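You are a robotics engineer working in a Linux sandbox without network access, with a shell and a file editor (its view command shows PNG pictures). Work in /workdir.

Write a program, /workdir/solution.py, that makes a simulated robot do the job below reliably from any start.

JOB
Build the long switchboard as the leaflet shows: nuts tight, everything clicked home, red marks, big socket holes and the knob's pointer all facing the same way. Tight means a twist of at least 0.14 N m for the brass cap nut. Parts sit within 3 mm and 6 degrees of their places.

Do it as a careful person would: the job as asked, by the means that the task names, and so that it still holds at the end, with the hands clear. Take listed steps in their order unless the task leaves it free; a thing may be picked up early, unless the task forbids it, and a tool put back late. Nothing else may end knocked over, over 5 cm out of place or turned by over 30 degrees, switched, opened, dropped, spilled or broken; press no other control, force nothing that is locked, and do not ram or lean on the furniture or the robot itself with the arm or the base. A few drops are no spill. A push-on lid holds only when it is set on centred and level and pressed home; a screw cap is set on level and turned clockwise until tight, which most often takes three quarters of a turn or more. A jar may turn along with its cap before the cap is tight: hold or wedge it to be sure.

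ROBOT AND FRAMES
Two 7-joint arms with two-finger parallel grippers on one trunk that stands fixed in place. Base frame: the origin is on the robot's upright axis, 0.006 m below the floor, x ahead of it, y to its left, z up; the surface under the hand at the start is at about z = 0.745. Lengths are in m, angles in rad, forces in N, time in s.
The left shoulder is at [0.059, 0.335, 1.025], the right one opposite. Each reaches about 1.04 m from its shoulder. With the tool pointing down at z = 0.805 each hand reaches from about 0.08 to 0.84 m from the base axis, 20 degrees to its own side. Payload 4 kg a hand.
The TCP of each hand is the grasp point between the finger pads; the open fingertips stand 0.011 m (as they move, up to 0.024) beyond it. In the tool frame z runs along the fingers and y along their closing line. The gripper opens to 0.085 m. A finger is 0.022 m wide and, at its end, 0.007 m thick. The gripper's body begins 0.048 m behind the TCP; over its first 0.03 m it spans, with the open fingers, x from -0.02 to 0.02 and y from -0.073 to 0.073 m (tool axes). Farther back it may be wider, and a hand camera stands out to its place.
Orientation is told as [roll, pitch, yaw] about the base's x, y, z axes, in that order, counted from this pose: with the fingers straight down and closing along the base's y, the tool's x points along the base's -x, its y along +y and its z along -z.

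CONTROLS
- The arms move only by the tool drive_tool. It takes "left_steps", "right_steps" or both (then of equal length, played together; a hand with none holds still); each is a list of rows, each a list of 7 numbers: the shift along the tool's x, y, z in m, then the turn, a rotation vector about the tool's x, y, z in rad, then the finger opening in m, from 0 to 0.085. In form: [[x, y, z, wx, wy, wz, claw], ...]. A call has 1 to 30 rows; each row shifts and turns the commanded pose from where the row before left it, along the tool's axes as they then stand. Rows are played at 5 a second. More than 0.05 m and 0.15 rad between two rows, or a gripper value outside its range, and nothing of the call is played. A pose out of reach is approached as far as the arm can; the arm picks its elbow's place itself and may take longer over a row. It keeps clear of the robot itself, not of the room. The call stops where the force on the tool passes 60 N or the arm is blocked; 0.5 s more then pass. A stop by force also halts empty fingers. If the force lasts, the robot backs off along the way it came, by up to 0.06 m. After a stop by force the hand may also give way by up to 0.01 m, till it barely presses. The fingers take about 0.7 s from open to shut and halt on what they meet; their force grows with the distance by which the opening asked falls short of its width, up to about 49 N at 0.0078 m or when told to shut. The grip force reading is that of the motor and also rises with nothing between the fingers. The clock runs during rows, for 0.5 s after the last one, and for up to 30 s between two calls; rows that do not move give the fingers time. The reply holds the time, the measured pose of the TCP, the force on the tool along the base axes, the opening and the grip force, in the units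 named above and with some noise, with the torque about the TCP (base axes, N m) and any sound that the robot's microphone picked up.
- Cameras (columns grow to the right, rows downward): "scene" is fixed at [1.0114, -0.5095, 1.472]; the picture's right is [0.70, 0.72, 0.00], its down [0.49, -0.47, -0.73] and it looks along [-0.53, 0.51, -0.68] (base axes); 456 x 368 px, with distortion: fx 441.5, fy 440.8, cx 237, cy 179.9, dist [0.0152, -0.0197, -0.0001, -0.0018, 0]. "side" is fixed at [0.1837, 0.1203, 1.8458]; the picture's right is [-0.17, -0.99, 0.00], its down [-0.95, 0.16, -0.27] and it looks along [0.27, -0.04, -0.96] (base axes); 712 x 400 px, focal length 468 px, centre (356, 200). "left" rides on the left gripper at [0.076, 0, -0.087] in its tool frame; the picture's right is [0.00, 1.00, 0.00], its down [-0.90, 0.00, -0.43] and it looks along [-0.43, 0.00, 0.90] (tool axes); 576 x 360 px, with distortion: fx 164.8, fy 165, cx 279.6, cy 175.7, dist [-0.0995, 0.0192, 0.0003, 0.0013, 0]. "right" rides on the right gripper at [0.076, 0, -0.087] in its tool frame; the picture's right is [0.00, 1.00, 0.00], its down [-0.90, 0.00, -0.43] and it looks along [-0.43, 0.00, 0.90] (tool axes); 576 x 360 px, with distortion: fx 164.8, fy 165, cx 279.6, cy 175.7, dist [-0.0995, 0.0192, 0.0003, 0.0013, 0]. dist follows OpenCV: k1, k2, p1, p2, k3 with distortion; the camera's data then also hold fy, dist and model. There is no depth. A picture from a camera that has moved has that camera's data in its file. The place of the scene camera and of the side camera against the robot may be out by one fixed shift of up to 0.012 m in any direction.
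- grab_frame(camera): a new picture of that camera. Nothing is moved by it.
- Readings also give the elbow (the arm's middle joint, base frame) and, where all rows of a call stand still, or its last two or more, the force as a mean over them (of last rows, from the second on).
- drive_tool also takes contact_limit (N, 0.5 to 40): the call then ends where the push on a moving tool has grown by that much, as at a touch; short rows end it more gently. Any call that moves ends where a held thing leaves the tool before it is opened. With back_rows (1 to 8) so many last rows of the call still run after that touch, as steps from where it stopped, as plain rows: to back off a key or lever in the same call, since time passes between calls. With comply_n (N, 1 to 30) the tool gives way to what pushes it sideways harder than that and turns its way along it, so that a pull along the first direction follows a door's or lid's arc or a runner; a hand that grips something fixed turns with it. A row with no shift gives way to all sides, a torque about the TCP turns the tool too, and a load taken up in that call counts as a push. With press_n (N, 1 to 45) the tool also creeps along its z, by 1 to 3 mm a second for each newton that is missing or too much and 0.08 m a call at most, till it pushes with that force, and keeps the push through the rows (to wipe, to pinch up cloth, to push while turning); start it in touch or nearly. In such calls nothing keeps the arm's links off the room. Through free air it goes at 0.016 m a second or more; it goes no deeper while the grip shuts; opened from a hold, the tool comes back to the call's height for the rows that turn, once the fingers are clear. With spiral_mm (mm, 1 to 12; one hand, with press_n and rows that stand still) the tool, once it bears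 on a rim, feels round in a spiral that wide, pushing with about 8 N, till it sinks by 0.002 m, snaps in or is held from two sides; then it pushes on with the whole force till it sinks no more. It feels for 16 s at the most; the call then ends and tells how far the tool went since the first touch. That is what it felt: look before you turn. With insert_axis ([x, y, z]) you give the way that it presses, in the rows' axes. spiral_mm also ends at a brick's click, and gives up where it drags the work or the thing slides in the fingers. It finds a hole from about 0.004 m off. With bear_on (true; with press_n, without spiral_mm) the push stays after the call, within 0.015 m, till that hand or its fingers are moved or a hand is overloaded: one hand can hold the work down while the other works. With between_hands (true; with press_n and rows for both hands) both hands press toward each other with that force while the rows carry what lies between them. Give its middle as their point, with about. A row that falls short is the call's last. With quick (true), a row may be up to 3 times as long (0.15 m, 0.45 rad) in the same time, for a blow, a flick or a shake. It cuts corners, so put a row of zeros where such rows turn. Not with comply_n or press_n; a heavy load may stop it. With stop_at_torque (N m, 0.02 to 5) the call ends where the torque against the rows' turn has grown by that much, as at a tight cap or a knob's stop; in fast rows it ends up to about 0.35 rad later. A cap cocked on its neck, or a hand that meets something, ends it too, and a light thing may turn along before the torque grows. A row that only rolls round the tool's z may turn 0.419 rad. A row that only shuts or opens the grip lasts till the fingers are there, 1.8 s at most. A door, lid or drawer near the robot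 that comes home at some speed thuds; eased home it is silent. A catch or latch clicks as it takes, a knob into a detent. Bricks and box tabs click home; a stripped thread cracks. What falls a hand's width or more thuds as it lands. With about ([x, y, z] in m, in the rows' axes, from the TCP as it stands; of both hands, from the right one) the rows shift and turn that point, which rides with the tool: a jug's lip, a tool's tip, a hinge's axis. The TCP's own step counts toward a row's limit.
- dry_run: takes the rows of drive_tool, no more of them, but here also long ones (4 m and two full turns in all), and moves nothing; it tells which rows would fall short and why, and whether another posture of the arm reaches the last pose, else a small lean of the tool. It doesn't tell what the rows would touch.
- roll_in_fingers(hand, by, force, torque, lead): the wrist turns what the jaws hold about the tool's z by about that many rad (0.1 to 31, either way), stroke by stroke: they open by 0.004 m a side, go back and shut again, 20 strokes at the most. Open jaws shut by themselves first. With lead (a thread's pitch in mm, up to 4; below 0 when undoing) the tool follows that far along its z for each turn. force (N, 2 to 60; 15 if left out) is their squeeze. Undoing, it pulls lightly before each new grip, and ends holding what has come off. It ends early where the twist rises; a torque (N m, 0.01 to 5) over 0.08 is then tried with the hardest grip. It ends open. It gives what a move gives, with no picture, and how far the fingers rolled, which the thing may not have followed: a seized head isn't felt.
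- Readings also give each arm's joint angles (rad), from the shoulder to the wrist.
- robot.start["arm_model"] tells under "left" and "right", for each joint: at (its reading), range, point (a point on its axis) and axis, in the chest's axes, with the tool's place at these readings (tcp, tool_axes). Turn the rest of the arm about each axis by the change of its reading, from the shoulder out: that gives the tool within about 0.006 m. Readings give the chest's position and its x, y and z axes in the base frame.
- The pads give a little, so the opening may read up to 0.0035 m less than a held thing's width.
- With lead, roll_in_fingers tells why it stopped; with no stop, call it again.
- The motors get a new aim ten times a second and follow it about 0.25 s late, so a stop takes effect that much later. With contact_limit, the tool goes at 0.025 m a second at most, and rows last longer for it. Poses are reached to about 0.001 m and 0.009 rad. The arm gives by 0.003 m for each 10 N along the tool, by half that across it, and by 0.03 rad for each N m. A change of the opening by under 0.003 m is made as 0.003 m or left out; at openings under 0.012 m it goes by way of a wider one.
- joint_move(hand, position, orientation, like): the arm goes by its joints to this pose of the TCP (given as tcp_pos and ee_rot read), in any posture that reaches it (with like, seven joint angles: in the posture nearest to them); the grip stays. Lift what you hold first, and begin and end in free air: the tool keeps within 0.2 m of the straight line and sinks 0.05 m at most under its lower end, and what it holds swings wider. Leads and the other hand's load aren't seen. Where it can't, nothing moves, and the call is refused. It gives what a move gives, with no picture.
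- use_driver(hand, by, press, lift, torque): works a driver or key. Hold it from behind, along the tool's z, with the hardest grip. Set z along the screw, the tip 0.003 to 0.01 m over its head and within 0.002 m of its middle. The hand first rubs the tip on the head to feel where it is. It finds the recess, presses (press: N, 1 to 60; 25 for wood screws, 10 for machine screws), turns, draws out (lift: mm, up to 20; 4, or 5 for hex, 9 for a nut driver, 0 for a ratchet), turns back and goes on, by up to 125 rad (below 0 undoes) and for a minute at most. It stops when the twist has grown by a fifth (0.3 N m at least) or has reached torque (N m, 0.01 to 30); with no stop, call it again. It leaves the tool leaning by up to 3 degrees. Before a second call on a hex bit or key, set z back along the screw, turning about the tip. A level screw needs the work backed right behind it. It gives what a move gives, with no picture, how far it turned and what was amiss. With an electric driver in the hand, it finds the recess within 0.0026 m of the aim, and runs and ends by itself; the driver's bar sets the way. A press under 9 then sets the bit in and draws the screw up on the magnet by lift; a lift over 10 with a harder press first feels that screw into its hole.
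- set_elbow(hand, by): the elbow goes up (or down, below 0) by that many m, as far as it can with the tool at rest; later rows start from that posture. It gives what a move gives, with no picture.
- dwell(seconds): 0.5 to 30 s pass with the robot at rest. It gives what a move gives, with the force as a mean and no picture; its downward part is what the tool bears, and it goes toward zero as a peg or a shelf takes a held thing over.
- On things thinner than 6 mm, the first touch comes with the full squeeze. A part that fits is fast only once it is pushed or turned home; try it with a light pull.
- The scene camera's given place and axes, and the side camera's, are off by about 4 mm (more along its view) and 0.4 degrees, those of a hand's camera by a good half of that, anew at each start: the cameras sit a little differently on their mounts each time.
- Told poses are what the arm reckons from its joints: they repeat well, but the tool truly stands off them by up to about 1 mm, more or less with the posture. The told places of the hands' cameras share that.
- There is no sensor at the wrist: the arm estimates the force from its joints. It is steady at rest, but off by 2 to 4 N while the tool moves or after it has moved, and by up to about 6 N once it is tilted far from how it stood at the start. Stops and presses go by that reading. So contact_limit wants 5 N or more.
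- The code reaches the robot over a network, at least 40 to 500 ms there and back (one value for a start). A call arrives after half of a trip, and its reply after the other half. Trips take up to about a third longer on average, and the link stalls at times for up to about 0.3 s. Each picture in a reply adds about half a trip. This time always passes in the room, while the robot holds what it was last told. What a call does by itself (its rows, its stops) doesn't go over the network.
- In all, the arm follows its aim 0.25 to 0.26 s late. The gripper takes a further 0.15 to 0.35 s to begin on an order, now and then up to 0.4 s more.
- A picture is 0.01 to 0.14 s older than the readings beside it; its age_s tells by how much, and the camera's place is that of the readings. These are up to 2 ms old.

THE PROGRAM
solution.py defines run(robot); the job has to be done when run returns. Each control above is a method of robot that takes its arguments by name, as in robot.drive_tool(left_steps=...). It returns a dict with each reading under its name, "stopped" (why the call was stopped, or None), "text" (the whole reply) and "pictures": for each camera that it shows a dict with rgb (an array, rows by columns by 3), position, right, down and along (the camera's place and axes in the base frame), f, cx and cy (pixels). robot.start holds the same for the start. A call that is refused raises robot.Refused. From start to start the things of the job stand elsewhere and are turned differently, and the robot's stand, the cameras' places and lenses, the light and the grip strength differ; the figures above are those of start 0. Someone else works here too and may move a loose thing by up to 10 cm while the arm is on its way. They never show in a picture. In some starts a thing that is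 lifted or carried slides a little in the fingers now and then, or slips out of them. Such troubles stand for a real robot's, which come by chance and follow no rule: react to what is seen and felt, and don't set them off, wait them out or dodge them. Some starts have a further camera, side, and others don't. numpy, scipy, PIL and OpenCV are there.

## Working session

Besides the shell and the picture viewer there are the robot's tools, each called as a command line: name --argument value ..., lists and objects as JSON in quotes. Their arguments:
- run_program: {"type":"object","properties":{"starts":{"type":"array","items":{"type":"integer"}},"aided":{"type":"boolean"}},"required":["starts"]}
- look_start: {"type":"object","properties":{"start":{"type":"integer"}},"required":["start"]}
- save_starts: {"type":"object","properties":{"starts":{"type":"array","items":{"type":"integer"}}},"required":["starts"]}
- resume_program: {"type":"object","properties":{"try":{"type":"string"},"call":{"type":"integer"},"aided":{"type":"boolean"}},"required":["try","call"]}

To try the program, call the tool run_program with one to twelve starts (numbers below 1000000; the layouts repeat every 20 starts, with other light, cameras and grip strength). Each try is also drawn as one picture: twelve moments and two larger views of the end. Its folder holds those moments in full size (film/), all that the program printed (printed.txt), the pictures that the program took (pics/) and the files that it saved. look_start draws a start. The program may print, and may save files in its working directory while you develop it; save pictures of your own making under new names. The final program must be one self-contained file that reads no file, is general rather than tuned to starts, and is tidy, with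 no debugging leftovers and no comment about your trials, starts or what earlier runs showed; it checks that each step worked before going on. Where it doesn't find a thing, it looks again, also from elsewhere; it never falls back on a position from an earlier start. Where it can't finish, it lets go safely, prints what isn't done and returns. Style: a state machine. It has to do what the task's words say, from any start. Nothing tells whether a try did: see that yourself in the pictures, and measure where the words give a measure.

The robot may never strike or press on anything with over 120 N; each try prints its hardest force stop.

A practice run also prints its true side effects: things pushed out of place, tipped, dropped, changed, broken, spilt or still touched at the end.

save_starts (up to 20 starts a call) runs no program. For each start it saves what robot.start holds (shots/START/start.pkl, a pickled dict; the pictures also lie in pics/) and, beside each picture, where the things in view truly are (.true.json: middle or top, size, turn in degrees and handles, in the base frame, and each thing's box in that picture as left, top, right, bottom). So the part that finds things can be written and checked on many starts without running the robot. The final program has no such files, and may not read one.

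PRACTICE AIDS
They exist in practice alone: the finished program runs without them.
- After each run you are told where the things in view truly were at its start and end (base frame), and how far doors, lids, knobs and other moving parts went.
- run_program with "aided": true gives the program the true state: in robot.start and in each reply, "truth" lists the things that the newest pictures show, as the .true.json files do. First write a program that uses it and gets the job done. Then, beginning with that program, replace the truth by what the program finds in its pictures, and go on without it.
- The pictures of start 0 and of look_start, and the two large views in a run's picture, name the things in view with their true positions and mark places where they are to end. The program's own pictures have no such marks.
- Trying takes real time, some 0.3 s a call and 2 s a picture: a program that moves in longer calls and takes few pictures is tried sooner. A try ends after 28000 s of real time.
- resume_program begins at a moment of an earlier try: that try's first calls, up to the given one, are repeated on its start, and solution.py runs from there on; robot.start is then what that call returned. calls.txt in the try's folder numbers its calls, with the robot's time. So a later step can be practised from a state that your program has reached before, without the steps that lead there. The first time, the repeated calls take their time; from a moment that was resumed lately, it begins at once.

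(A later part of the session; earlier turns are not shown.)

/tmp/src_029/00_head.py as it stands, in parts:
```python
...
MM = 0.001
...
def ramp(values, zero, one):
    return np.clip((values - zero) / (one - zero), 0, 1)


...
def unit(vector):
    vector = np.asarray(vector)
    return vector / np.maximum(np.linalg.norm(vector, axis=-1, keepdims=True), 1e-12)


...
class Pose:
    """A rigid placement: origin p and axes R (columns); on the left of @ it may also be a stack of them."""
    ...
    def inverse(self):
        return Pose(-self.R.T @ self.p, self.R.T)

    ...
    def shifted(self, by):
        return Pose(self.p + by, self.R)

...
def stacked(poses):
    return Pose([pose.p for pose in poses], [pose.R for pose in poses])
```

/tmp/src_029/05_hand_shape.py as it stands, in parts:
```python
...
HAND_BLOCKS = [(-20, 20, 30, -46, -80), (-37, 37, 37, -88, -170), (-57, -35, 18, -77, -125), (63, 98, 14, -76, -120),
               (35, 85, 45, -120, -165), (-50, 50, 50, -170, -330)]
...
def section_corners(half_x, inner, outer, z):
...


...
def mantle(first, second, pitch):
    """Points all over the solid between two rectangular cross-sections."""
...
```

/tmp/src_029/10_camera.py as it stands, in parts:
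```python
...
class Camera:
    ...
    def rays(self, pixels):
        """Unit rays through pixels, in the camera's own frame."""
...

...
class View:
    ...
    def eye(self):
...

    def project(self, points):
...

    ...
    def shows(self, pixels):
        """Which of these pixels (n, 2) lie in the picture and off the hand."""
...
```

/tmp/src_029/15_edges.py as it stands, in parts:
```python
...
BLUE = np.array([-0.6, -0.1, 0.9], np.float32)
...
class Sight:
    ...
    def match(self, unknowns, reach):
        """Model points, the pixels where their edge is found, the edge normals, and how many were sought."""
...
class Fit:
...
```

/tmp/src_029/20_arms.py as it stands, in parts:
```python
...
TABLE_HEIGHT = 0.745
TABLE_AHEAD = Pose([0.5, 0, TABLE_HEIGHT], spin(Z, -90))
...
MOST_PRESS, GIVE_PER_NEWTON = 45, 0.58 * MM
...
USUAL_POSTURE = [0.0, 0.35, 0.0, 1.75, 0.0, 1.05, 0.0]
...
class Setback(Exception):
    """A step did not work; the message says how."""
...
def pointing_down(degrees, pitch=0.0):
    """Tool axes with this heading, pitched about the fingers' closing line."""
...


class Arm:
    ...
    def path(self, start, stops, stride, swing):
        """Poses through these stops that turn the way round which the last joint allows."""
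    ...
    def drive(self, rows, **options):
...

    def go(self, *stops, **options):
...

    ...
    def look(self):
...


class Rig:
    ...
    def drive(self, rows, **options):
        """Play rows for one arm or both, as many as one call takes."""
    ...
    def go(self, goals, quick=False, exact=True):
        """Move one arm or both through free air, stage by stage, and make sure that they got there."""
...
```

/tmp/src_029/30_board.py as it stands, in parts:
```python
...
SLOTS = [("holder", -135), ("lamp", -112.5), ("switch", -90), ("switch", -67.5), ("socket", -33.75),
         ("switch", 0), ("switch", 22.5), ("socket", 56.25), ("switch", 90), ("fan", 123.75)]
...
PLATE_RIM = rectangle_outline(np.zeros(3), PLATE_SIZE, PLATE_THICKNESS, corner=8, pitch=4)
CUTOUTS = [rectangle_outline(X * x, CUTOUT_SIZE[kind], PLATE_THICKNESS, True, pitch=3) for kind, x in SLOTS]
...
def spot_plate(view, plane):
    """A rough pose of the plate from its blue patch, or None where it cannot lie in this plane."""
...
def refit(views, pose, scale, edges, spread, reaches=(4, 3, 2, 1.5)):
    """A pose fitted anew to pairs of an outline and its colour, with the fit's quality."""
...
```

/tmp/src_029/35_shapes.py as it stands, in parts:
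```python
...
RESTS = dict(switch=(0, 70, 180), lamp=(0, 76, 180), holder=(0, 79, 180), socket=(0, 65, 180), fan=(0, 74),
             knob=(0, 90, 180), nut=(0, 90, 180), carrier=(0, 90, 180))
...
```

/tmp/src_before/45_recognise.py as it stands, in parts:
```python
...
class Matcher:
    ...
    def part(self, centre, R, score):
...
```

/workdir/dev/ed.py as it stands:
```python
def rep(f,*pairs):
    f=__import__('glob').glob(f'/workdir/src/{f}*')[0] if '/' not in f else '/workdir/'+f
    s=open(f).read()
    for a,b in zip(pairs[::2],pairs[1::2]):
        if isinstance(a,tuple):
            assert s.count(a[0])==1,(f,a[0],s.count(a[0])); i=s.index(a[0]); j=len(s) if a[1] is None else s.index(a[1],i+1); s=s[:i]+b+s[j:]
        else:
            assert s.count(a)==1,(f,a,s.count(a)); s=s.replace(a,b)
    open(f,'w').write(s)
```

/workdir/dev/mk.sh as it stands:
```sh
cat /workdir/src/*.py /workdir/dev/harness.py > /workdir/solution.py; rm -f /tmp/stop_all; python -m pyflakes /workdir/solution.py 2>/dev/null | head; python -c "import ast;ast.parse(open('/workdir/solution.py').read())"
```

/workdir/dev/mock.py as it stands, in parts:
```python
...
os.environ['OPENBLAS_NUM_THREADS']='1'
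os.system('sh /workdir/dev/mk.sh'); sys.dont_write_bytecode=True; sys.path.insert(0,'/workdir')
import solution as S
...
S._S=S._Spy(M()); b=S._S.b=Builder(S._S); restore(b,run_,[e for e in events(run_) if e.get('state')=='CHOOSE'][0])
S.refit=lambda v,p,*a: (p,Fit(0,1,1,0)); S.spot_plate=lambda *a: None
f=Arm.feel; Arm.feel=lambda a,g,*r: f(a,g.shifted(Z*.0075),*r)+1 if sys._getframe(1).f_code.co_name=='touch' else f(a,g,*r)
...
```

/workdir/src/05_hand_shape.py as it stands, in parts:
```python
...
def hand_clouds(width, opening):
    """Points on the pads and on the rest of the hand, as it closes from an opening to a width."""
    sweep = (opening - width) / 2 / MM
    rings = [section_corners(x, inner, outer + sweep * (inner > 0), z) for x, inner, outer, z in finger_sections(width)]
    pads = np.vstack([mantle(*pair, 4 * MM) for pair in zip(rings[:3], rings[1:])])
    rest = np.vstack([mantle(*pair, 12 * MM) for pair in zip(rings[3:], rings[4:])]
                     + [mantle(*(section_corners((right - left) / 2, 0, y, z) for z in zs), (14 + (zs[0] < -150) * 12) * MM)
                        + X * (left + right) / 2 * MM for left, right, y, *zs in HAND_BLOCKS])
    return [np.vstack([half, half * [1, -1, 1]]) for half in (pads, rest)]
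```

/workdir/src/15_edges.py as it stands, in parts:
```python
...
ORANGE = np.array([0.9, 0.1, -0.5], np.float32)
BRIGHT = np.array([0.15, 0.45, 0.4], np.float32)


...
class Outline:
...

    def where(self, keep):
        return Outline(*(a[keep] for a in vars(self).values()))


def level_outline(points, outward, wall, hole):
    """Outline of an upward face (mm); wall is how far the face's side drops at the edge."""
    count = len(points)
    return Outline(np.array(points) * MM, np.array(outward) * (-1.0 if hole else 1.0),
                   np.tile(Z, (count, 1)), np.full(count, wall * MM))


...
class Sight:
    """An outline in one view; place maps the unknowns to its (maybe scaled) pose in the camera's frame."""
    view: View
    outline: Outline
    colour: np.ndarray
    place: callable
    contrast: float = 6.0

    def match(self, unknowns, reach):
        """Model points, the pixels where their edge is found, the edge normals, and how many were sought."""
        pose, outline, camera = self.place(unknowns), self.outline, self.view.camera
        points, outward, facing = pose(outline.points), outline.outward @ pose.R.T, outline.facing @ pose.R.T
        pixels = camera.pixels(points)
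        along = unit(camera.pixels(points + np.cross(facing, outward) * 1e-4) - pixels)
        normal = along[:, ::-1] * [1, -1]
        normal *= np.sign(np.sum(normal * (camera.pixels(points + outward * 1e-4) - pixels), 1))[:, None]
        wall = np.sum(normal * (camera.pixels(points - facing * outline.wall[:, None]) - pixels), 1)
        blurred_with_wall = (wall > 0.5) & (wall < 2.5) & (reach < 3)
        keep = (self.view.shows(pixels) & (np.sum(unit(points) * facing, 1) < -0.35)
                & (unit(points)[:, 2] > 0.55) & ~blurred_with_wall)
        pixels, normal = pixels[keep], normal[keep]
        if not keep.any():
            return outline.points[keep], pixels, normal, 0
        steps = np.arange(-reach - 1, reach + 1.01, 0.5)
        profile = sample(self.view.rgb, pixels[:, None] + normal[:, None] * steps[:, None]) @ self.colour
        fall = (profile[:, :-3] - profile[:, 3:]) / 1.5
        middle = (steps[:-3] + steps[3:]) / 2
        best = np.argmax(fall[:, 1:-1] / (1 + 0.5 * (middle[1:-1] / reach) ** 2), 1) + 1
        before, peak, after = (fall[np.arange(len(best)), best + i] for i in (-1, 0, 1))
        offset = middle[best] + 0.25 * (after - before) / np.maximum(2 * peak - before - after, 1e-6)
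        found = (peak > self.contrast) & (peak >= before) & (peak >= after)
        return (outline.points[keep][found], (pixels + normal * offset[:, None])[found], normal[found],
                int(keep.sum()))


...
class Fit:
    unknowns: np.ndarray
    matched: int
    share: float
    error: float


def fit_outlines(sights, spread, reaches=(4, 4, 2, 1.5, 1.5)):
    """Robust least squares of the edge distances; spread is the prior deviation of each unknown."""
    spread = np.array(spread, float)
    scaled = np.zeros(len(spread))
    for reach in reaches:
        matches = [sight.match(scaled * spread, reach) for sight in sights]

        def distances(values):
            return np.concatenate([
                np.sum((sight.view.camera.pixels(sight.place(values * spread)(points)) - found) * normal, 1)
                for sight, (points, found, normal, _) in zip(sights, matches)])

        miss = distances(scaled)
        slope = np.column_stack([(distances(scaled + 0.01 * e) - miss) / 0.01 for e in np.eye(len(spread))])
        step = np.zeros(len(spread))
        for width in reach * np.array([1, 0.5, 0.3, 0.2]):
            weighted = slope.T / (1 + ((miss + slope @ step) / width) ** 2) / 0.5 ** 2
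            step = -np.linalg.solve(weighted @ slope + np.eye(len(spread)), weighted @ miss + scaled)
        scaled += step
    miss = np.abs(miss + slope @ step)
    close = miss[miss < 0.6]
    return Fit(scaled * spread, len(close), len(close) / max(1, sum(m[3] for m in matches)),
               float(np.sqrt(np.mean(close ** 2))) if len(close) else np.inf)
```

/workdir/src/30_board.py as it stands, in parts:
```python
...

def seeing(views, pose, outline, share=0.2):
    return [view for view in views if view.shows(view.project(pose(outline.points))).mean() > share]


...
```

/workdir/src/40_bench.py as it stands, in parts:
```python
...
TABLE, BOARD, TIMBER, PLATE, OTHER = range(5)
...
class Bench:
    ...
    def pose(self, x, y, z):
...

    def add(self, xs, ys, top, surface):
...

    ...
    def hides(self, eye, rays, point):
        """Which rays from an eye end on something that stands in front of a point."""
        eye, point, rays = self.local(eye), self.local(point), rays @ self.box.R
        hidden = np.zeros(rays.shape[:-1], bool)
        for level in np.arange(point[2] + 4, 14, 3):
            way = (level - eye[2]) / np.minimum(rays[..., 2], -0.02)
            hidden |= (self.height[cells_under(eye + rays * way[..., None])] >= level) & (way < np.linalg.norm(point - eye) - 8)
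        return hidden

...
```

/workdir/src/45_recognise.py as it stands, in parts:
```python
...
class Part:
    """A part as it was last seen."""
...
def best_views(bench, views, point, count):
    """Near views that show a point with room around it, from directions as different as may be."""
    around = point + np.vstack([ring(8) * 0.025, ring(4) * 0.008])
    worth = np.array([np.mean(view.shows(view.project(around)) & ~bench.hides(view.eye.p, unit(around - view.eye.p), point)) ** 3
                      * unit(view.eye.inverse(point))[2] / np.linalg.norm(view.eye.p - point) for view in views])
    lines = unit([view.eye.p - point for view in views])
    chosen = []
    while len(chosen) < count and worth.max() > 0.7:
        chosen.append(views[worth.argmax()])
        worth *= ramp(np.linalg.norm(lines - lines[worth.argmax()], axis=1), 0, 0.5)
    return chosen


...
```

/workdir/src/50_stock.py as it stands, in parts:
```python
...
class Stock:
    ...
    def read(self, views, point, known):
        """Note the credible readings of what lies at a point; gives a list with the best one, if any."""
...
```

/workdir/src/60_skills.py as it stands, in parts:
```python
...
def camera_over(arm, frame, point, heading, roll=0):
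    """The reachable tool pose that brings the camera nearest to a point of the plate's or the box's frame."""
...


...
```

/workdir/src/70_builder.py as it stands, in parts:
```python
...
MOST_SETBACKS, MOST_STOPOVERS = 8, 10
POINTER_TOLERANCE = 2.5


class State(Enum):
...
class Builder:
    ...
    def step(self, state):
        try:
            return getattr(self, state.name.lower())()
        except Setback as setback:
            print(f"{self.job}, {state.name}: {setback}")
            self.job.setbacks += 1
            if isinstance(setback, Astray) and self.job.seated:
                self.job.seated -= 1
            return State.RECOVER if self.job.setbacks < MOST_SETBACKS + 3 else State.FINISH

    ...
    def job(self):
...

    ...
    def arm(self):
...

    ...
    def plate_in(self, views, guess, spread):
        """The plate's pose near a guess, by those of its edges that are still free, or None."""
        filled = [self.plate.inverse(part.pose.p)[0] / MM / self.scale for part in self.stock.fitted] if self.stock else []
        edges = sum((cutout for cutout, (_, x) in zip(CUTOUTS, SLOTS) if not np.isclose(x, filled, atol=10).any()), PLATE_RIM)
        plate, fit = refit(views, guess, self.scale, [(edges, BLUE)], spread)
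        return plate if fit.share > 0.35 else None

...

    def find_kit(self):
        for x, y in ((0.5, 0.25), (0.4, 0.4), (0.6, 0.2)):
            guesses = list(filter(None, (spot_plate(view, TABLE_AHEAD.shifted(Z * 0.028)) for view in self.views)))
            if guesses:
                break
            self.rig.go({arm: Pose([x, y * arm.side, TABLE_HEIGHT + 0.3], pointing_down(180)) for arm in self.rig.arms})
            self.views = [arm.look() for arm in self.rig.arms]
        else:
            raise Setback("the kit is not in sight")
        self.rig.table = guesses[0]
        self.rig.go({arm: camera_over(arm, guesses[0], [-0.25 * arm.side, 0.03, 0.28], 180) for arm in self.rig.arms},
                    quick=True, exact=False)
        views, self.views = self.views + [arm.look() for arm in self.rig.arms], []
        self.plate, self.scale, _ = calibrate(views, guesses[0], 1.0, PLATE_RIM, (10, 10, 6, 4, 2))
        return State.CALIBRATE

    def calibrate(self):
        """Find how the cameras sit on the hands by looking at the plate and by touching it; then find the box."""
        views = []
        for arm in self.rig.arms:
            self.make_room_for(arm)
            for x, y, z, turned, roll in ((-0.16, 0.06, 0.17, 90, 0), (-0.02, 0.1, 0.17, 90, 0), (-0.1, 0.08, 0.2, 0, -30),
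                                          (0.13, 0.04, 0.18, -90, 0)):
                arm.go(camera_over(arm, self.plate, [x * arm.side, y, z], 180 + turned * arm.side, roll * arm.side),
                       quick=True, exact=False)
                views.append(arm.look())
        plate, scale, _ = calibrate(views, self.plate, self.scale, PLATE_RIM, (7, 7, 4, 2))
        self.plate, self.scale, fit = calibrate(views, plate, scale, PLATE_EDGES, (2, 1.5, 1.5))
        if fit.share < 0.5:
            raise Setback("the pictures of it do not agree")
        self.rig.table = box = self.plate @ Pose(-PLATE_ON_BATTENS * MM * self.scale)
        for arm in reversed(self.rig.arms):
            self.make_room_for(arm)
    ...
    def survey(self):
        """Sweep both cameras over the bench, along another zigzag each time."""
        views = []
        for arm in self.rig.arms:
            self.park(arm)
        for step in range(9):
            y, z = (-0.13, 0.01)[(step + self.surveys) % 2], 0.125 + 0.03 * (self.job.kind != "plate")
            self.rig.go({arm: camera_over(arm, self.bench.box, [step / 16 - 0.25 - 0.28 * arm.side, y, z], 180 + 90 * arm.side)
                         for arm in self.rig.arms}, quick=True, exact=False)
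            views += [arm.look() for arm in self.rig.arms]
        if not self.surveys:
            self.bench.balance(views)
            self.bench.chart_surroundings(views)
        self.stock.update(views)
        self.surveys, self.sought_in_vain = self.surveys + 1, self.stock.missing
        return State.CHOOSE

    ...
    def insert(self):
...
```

```bash
cd /workdir/dev && cat > /tmp/e4.py <<'EOF'
import sys; sys.path.insert(0,'/workdir/dev')
from ed import rep
rep('30','def seeing(views','''def plate_on_table(views):
    """A rough pose of the plate on its battens that these views agree on, or None."""
    guesses = list(filter(None, (spot_plate(view, TABLE_AHEAD.shifted(Z * 0.028)) for view in views)))
    return Pose(np.median(stacked(guesses).p, 0), guesses[-1].R) if guesses else None


def seeing(views''')
rep('70',('    def find_kit','    def calibrate'),'''    def find_kit(self):
        """Find the plate in the views at hand, or else from high above, and get its rough pose and size."""
        views, self.views = self.views, []
        if not plate_on_table(views):
            x, y = LOOKOUTS[int(self.job.setbacks) % len(LOOKOUTS)]
            self.rig.go({arm: Pose([x, y * arm.side, TABLE_HEIGHT + 0.3], pointing_down(180)) for arm in self.rig.arms})
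            views = [arm.look() for arm in self.rig.arms]
        if not (guess := plate_on_table(views)):
            raise Setback("the kit is not in sight")
        self.rig.table = guess
        self.rig.go({arm: camera_over(arm, guess, [-0.25 * arm.side, 0.03, 0.28], 180) for arm in self.rig.arms},
                    quick=True, exact=False)
        views += [arm.look() for arm in self.rig.arms]
        self.plate, self.scale, _ = calibrate(views, plate_on_table(views), 1.0, PLATE_RIM, (10, 10, 6, 4, 2))
        return State.CALIBRATE

''','POINTER_TOLERANCE = 2.5\n','POINTER_TOLERANCE = 2.5\nLOOKOUTS = ((0.5, 0.25), (0.4, 0.4), (0.6, 0.2))\n',
'        except Setback as setback:\n            print(f"{self.job}','        except (Setback, ValueError) as setback:\n            print(f"{self.job}')
rep('15',"BRIGHT = np.array([0.15, 0.45, 0.4], np.float32)\n","LEAST_CONTRAST = 6.0\n",('\n    def where','\n\ndef level_outline'),'',"    contrast: float = 6.0\n","","self.contrast","LEAST_CONTRAST","    error: float\n","",
('    miss = np.abs(miss + slope',None),'''    matched = int(np.sum(np.abs(miss + slope @ step) < 0.6))
    return Fit(scaled * spread, matched, matched / max(1, sum(match[3] for match in matches)))


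''')
rep('dev/mock.py','Fit(0,1,1,0)','Fit(0,1,1)')
EOF
python /tmp/e4.py; cd ..; cat src/*.py > /tmp/final.py; python - <<'EOF'
import re,ast,collections
s=open('/tmp/final.py').read(); t=ast.parse(s)
names=set()
for n in ast.walk(t):
    if isinstance(n,(ast.FunctionDef,ast.ClassDef)): names.add(n.name)
    if isinstance(n,ast.Name) and isinstance(n.ctx,ast.Store): names.add(n.id)
    if isinstance(n,ast.Attribute) and isinstance(n.ctx,ast.Store): names.add(n.attr)
    if isinstance(n,ast.arg): names.add(n.arg)
    if isinstance(n,ast.alias): names.add(n.asname or n.name)
c=collections.Counter(re.findall(r'\w+',s))
print([n for n in names if c[n]<2])
L=s.split('\n'); print(len(L),collections.Counter(min(len(l)//5*5,140) for l in L if len(l)>110))
for i,l in enumerate(L):
    if len(l)>120: print(i,l)
EOF
```

```text
['__matmul__', 'recover', 'set_down', 'fasten', 'align', '__add__', 'locate', 'survey', 'find_kit', 'finish', 'revisit', 'insert', 'tick_off', 'choose', '__str__', '__call__']
2332 Counter({110: 40, 115: 36, 120: 19, 125: 5, 130: 2})
148                      + [mantle(*(section_corners((right - left) / 2, 0, y, z) for z in zs), (14 + (zs[0] < -150) * 12) * MM)
483         """A pose moved level until the arm reaches it, its upper arm leaning forward, and the hand is over the table."""
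537                 self.rig.call("joint_move", hand=self.name, position=place, orientation=[0, 0, np.pi], like=USUAL_POSTURE)
597         self.drive(self.rest(5), press_n=min(force, MOST_PRESS), insert_axis=(unit(way) @ self.pose.R).tolist(), **options)
794         faces = [(lid + Z * z, normal, size[0] * size[1] / len(grid)) for z, normal in ((self.top, Z), (self.bottom, -Z))]
1062             hidden |= (self.height[cells_under(eye + rays * way[..., None])] >= level) & (way < np.linalg.norm(point - eye) - 8)
1100             glare = np.maximum(ramp(light, 0.5, 0.8), ramp(view.rgb[..., 0] / np.float32(view.rgb[..., 0].max()), 0.8, 0.92))
1131 REST_ATTITUDES = {kind: attitudes([spin(Y, tilt) @ Z for tilt in (*tilts, -tilts[1])], 10) for kind, tilts in RESTS.items()}
1161         slopes = [cv2.Scharr(tone, -1, 1, 0) + 1j * cv2.Scharr(tone, -1, 0, 1) for tone in (np.exp(light / 2) * 2, yellow)]
1212     worth = np.array([np.mean(view.shows(view.project(around)) & ~bench.hides(view.eye.p, unit(around - view.eye.p), point)) ** 3
1392         covered &= (self.bench.surface[::2, ::2] != OTHER) & (np.abs(map_grid(2)[..., :2] - [0, -50]) < [580, 270]).all(2)
1543                       self.width, min(self.width + 2 * gap + 0.04 * round(skew, 2), WIDE_OPEN), cost + extra + 30 * skew)
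1584         return [(self.bench.world(spot), 3 * ramp(free, 60, 30)) for spot, free in zip(spots, room[cells_under(spots)]) if free > 30]
1657                     tables += [(np.float32(arm.strain(tools) + leaning), [fitting], holding, grazing) for arm in self.arms]
1667                        for row in np.flatnonzero(costs.min(1) < np.inf) for column in np.argsort(costs[row])[:40].tolist()],
2049         filled = [self.plate.inverse(part.pose.p)[0] / MM / self.scale for part in self.stock.fitted] if self.stock else []
2050         edges = sum((cutout for cutout, (_, x) in zip(CUTOUTS, SLOTS) if not np.isclose(x, filled, atol=10).any()), PLATE_RIM)
2114             for x, y, z, turned, roll in ((-0.16, 0.06, 0.17, 90, 0), (-0.02, 0.1, 0.17, 90, 0), (-0.1, 0.08, 0.2, 0, -30),
2150             self.rig.go({arm: camera_over(arm, self.bench.box, [step / 16 - 0.25 - 0.28 * arm.side, y, z], 180 + 90 * arm.side)
2166         parts = [part for part in [Part(self.stock.shapes["plate"], self.plate), *self.stock.loose] if part.kind == self.job.kind]
```

```bash
cd /workdir/dev && cat > /tmp/e5.py <<'EOF'
import sys; sys.path.insert(0,'/workdir/dev')
from ed import rep
rep('05',('    rest = np.vstack([mantle','    return [np.vstack([half'),'''    links = [mantle(*pair, 12 * MM) for pair in zip(rings[3:], rings[4:])]
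    blocks = [mantle(*(section_corners((right - left) / 2, 0, y, z) for z in zs), (26 if zs[0] < -150 else 14) * MM)
              + X * (left + right) / 2 * MM for left, right, y, *zs in HAND_BLOCKS]
    rest = np.vstack(links + blocks)
''')
rep('20','"""A pose moved level until the arm reaches it, its upper arm leaning forward, and the hand is over the table."""',
'"""A pose moved level until it is over the table and the arm reaches it with its upper arm leaning forward."""',
'orientation=[0, 0, np.pi], like=USUAL_POSTURE)','orientation=[0, 0, np.pi],\n                              like=USUAL_POSTURE)',
'''        self.drive(self.rest(5), press_n=min(force, MOST_PRESS), insert_axis=(unit(way) @ self.pose.R).tolist(), **options)
''','''        axis = (unit(way) @ self.pose.R).tolist()
        self.drive(self.rest(5), press_n=min(force, MOST_PRESS), insert_axis=axis, **options)
''')
rep('35','''        faces = [(lid + Z * z, normal, size[0] * size[1] / len(grid)) for z, normal in ((self.top, Z), (self.bottom, -Z))]
''','''        cell = size[0] * size[1] / len(grid)
        faces = [(lid + Z * self.top, Z, cell), (lid + Z * self.bottom, -Z, cell)]
''')
rep('40','''        hidden = np.zeros(rays.shape[:-1], bool)
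''','''        hidden, in_front = np.zeros(rays.shape[:-1], bool), np.linalg.norm(point - eye) - 8
''','(way < np.linalg.norm(point - eye) - 8)','(way < in_front)',
'''            glare = np.maximum(ramp(light, 0.5, 0.8), ramp(view.rgb[..., 0] / np.float32(view.rgb[..., 0].max()), 0.8, 0.92))
''','''            of_brightest = view.rgb[..., 0] / np.float32(view.rgb[..., 0].max())
            glare = np.maximum(ramp(light, 0.5, 0.8), ramp(of_brightest, 0.8, 0.92))
''')
rep('45',', 10) for kind, tilts in RESTS.items()}',', 10)\n                  for kind, tilts in RESTS.items()}',
'cv2.Scharr(tone, -1, 0, 1) for tone','cv2.Scharr(tone, -1, 0, 1)\n                  for tone',
('    worth = np.array([np.mean(view.shows','    lines = unit'),'''    seen = [view.shows(view.project(around)) & ~bench.hides(view.eye.p, unit(around - view.eye.p), point)
            for view in views]
    sharpness = [unit(view.eye.inverse(point))[2] / np.linalg.norm(view.eye.p - point) for view in views]
    worth = np.mean(seen, 1) ** 3 * sharpness
''')
rep('50',"!= OTHER) & (np.abs(map_grid","!= OTHER\n        covered &= (np.abs(map_grid","covered &= (self.bench.surface","covered &= self.bench.surface")
rep('55','WIDE_OPEN), cost + extra','WIDE_OPEN),\n                      cost + extra','3 * ramp(free, 60, 30)) for spot','3 * ramp(free, 60, 30))\n                for spot',
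'holding, grazing) for arm in self.arms]','holding, grazing)\n                               for arm in self.arms]',
' < np.inf) for column in np.argsort(costs[row])[:40].tolist()],\n                      key',' < np.inf)\n                       for column in np.argsort(costs[row])[:40].tolist()], key')
rep('70',('        filled = [self.plate','        plate, fit = refit(views, guess'),'''        fitted = self.stock.fitted if self.stock else []
        filled = [self.plate.inverse(part.pose.p)[0] / MM / self.scale for part in fitted]
        free = [cutout for cutout, (_, x) in zip(CUTOUTS, SLOTS) if not np.isclose(x, filled, atol=10).any()]
''','[(edges, BLUE)], spread)','[(sum(free, PLATE_RIM), BLUE)], spread)',
('((-0.16, 0.06, 0.17, 90, 0)','\n                arm.go(camera_over(arm, self.plate, [x'),'CALIBRATION_VIEWS:',
'LOOKOUTS = ((0.5, 0.25), (0.4, 0.4), (0.6, 0.2))\n','''
# For the left hand, and mirrored for the right: places to look for the kit from, in the base frame,
# and places of the camera in the plate's frame, each with the hand's turn and roll
LOOKOUTS = ((0.5, 0.25), (0.4, 0.4), (0.6, 0.2))
CALIBRATION_VIEWS = ((-0.16, 0.06, 0.17, 90, 0), (-0.02, 0.1, 0.17, 90, 0), (-0.1, 0.08, 0.2, 0, -30),
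                     (0.13, 0.04, 0.18, -90, 0))
''',
('            y, z = (-0.13, 0.01)','                         for arm in self.rig.arms}, quick'),'''            x, y = step / 16 - 0.25, (-0.13, 0.01)[(step + self.surveys) % 2]
            z = 0.125 if self.job.kind == "plate" else 0.155
            self.rig.go({arm: camera_over(arm, self.bench.box, [x - 0.28 * arm.side, y, z], 180 + 90 * arm.side)
''',
'''        parts = [part for part in [Part(self.stock.shapes["plate"], self.plate), *self.stock.loose] if part.kind == self.job.kind]
''','''        plate = Part(self.stock.shapes["plate"], self.plate)
        parts = [part for part in [plate, *self.stock.loose] if part.kind == self.job.kind]
''')
EOF
python /tmp/e5.py; cd ..; awk 'length>120' src/*.py; ls runs/030_start21; head -5 runs/030_start21/calls.txt | cut -c1-200;  cd dev; timeout 500 python mock.py 028_start2 0.004 2>&1 | grep -v '^reach' | tail -12
```

```text
calls.log
calls.txt
events.pkl
film
film.png
log.txt
maps.npz
pics
printed.txt
solution.py
start.pkl
1 3.6 s drive_tool
2 3.8 s grab_frame
3 4.0 s grab_frame
4 5.2 s drive_tool
5 6.9 s drive_tool
switch at -90 mm, FASTEN: it did not click home
switch at +0 mm, FASTEN: it did not click home
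switch at +22 mm, FASTEN: it did not click home
holder at -135 mm, FASTEN: it did not click home
carrier at -135 mm, FASTEN: it did not click home
The switchboard is built.
robot s 916.9000000000013 calls 703 cpu 14.375016202
```

```bash
cd /workdir && echo '{"drop":{}}' > dev/cfg.json && cat src/*.py > solution.py && python -c "import solution; print('ok')" && grep -n 'open(\|pickle\|truth\|json' solution.py; rm -rf __pycache__; cp solution.py /tmp/solution_v1.py; tail -c 200 solution.py
```

```text
ok
ne = self.failed + self.jobs
        print(f"Not done: {', '.join(map(str, undone))}." if undone else "The switchboard is built.")
        return State.DONE


def run(robot):
    Builder(robot).run()
```

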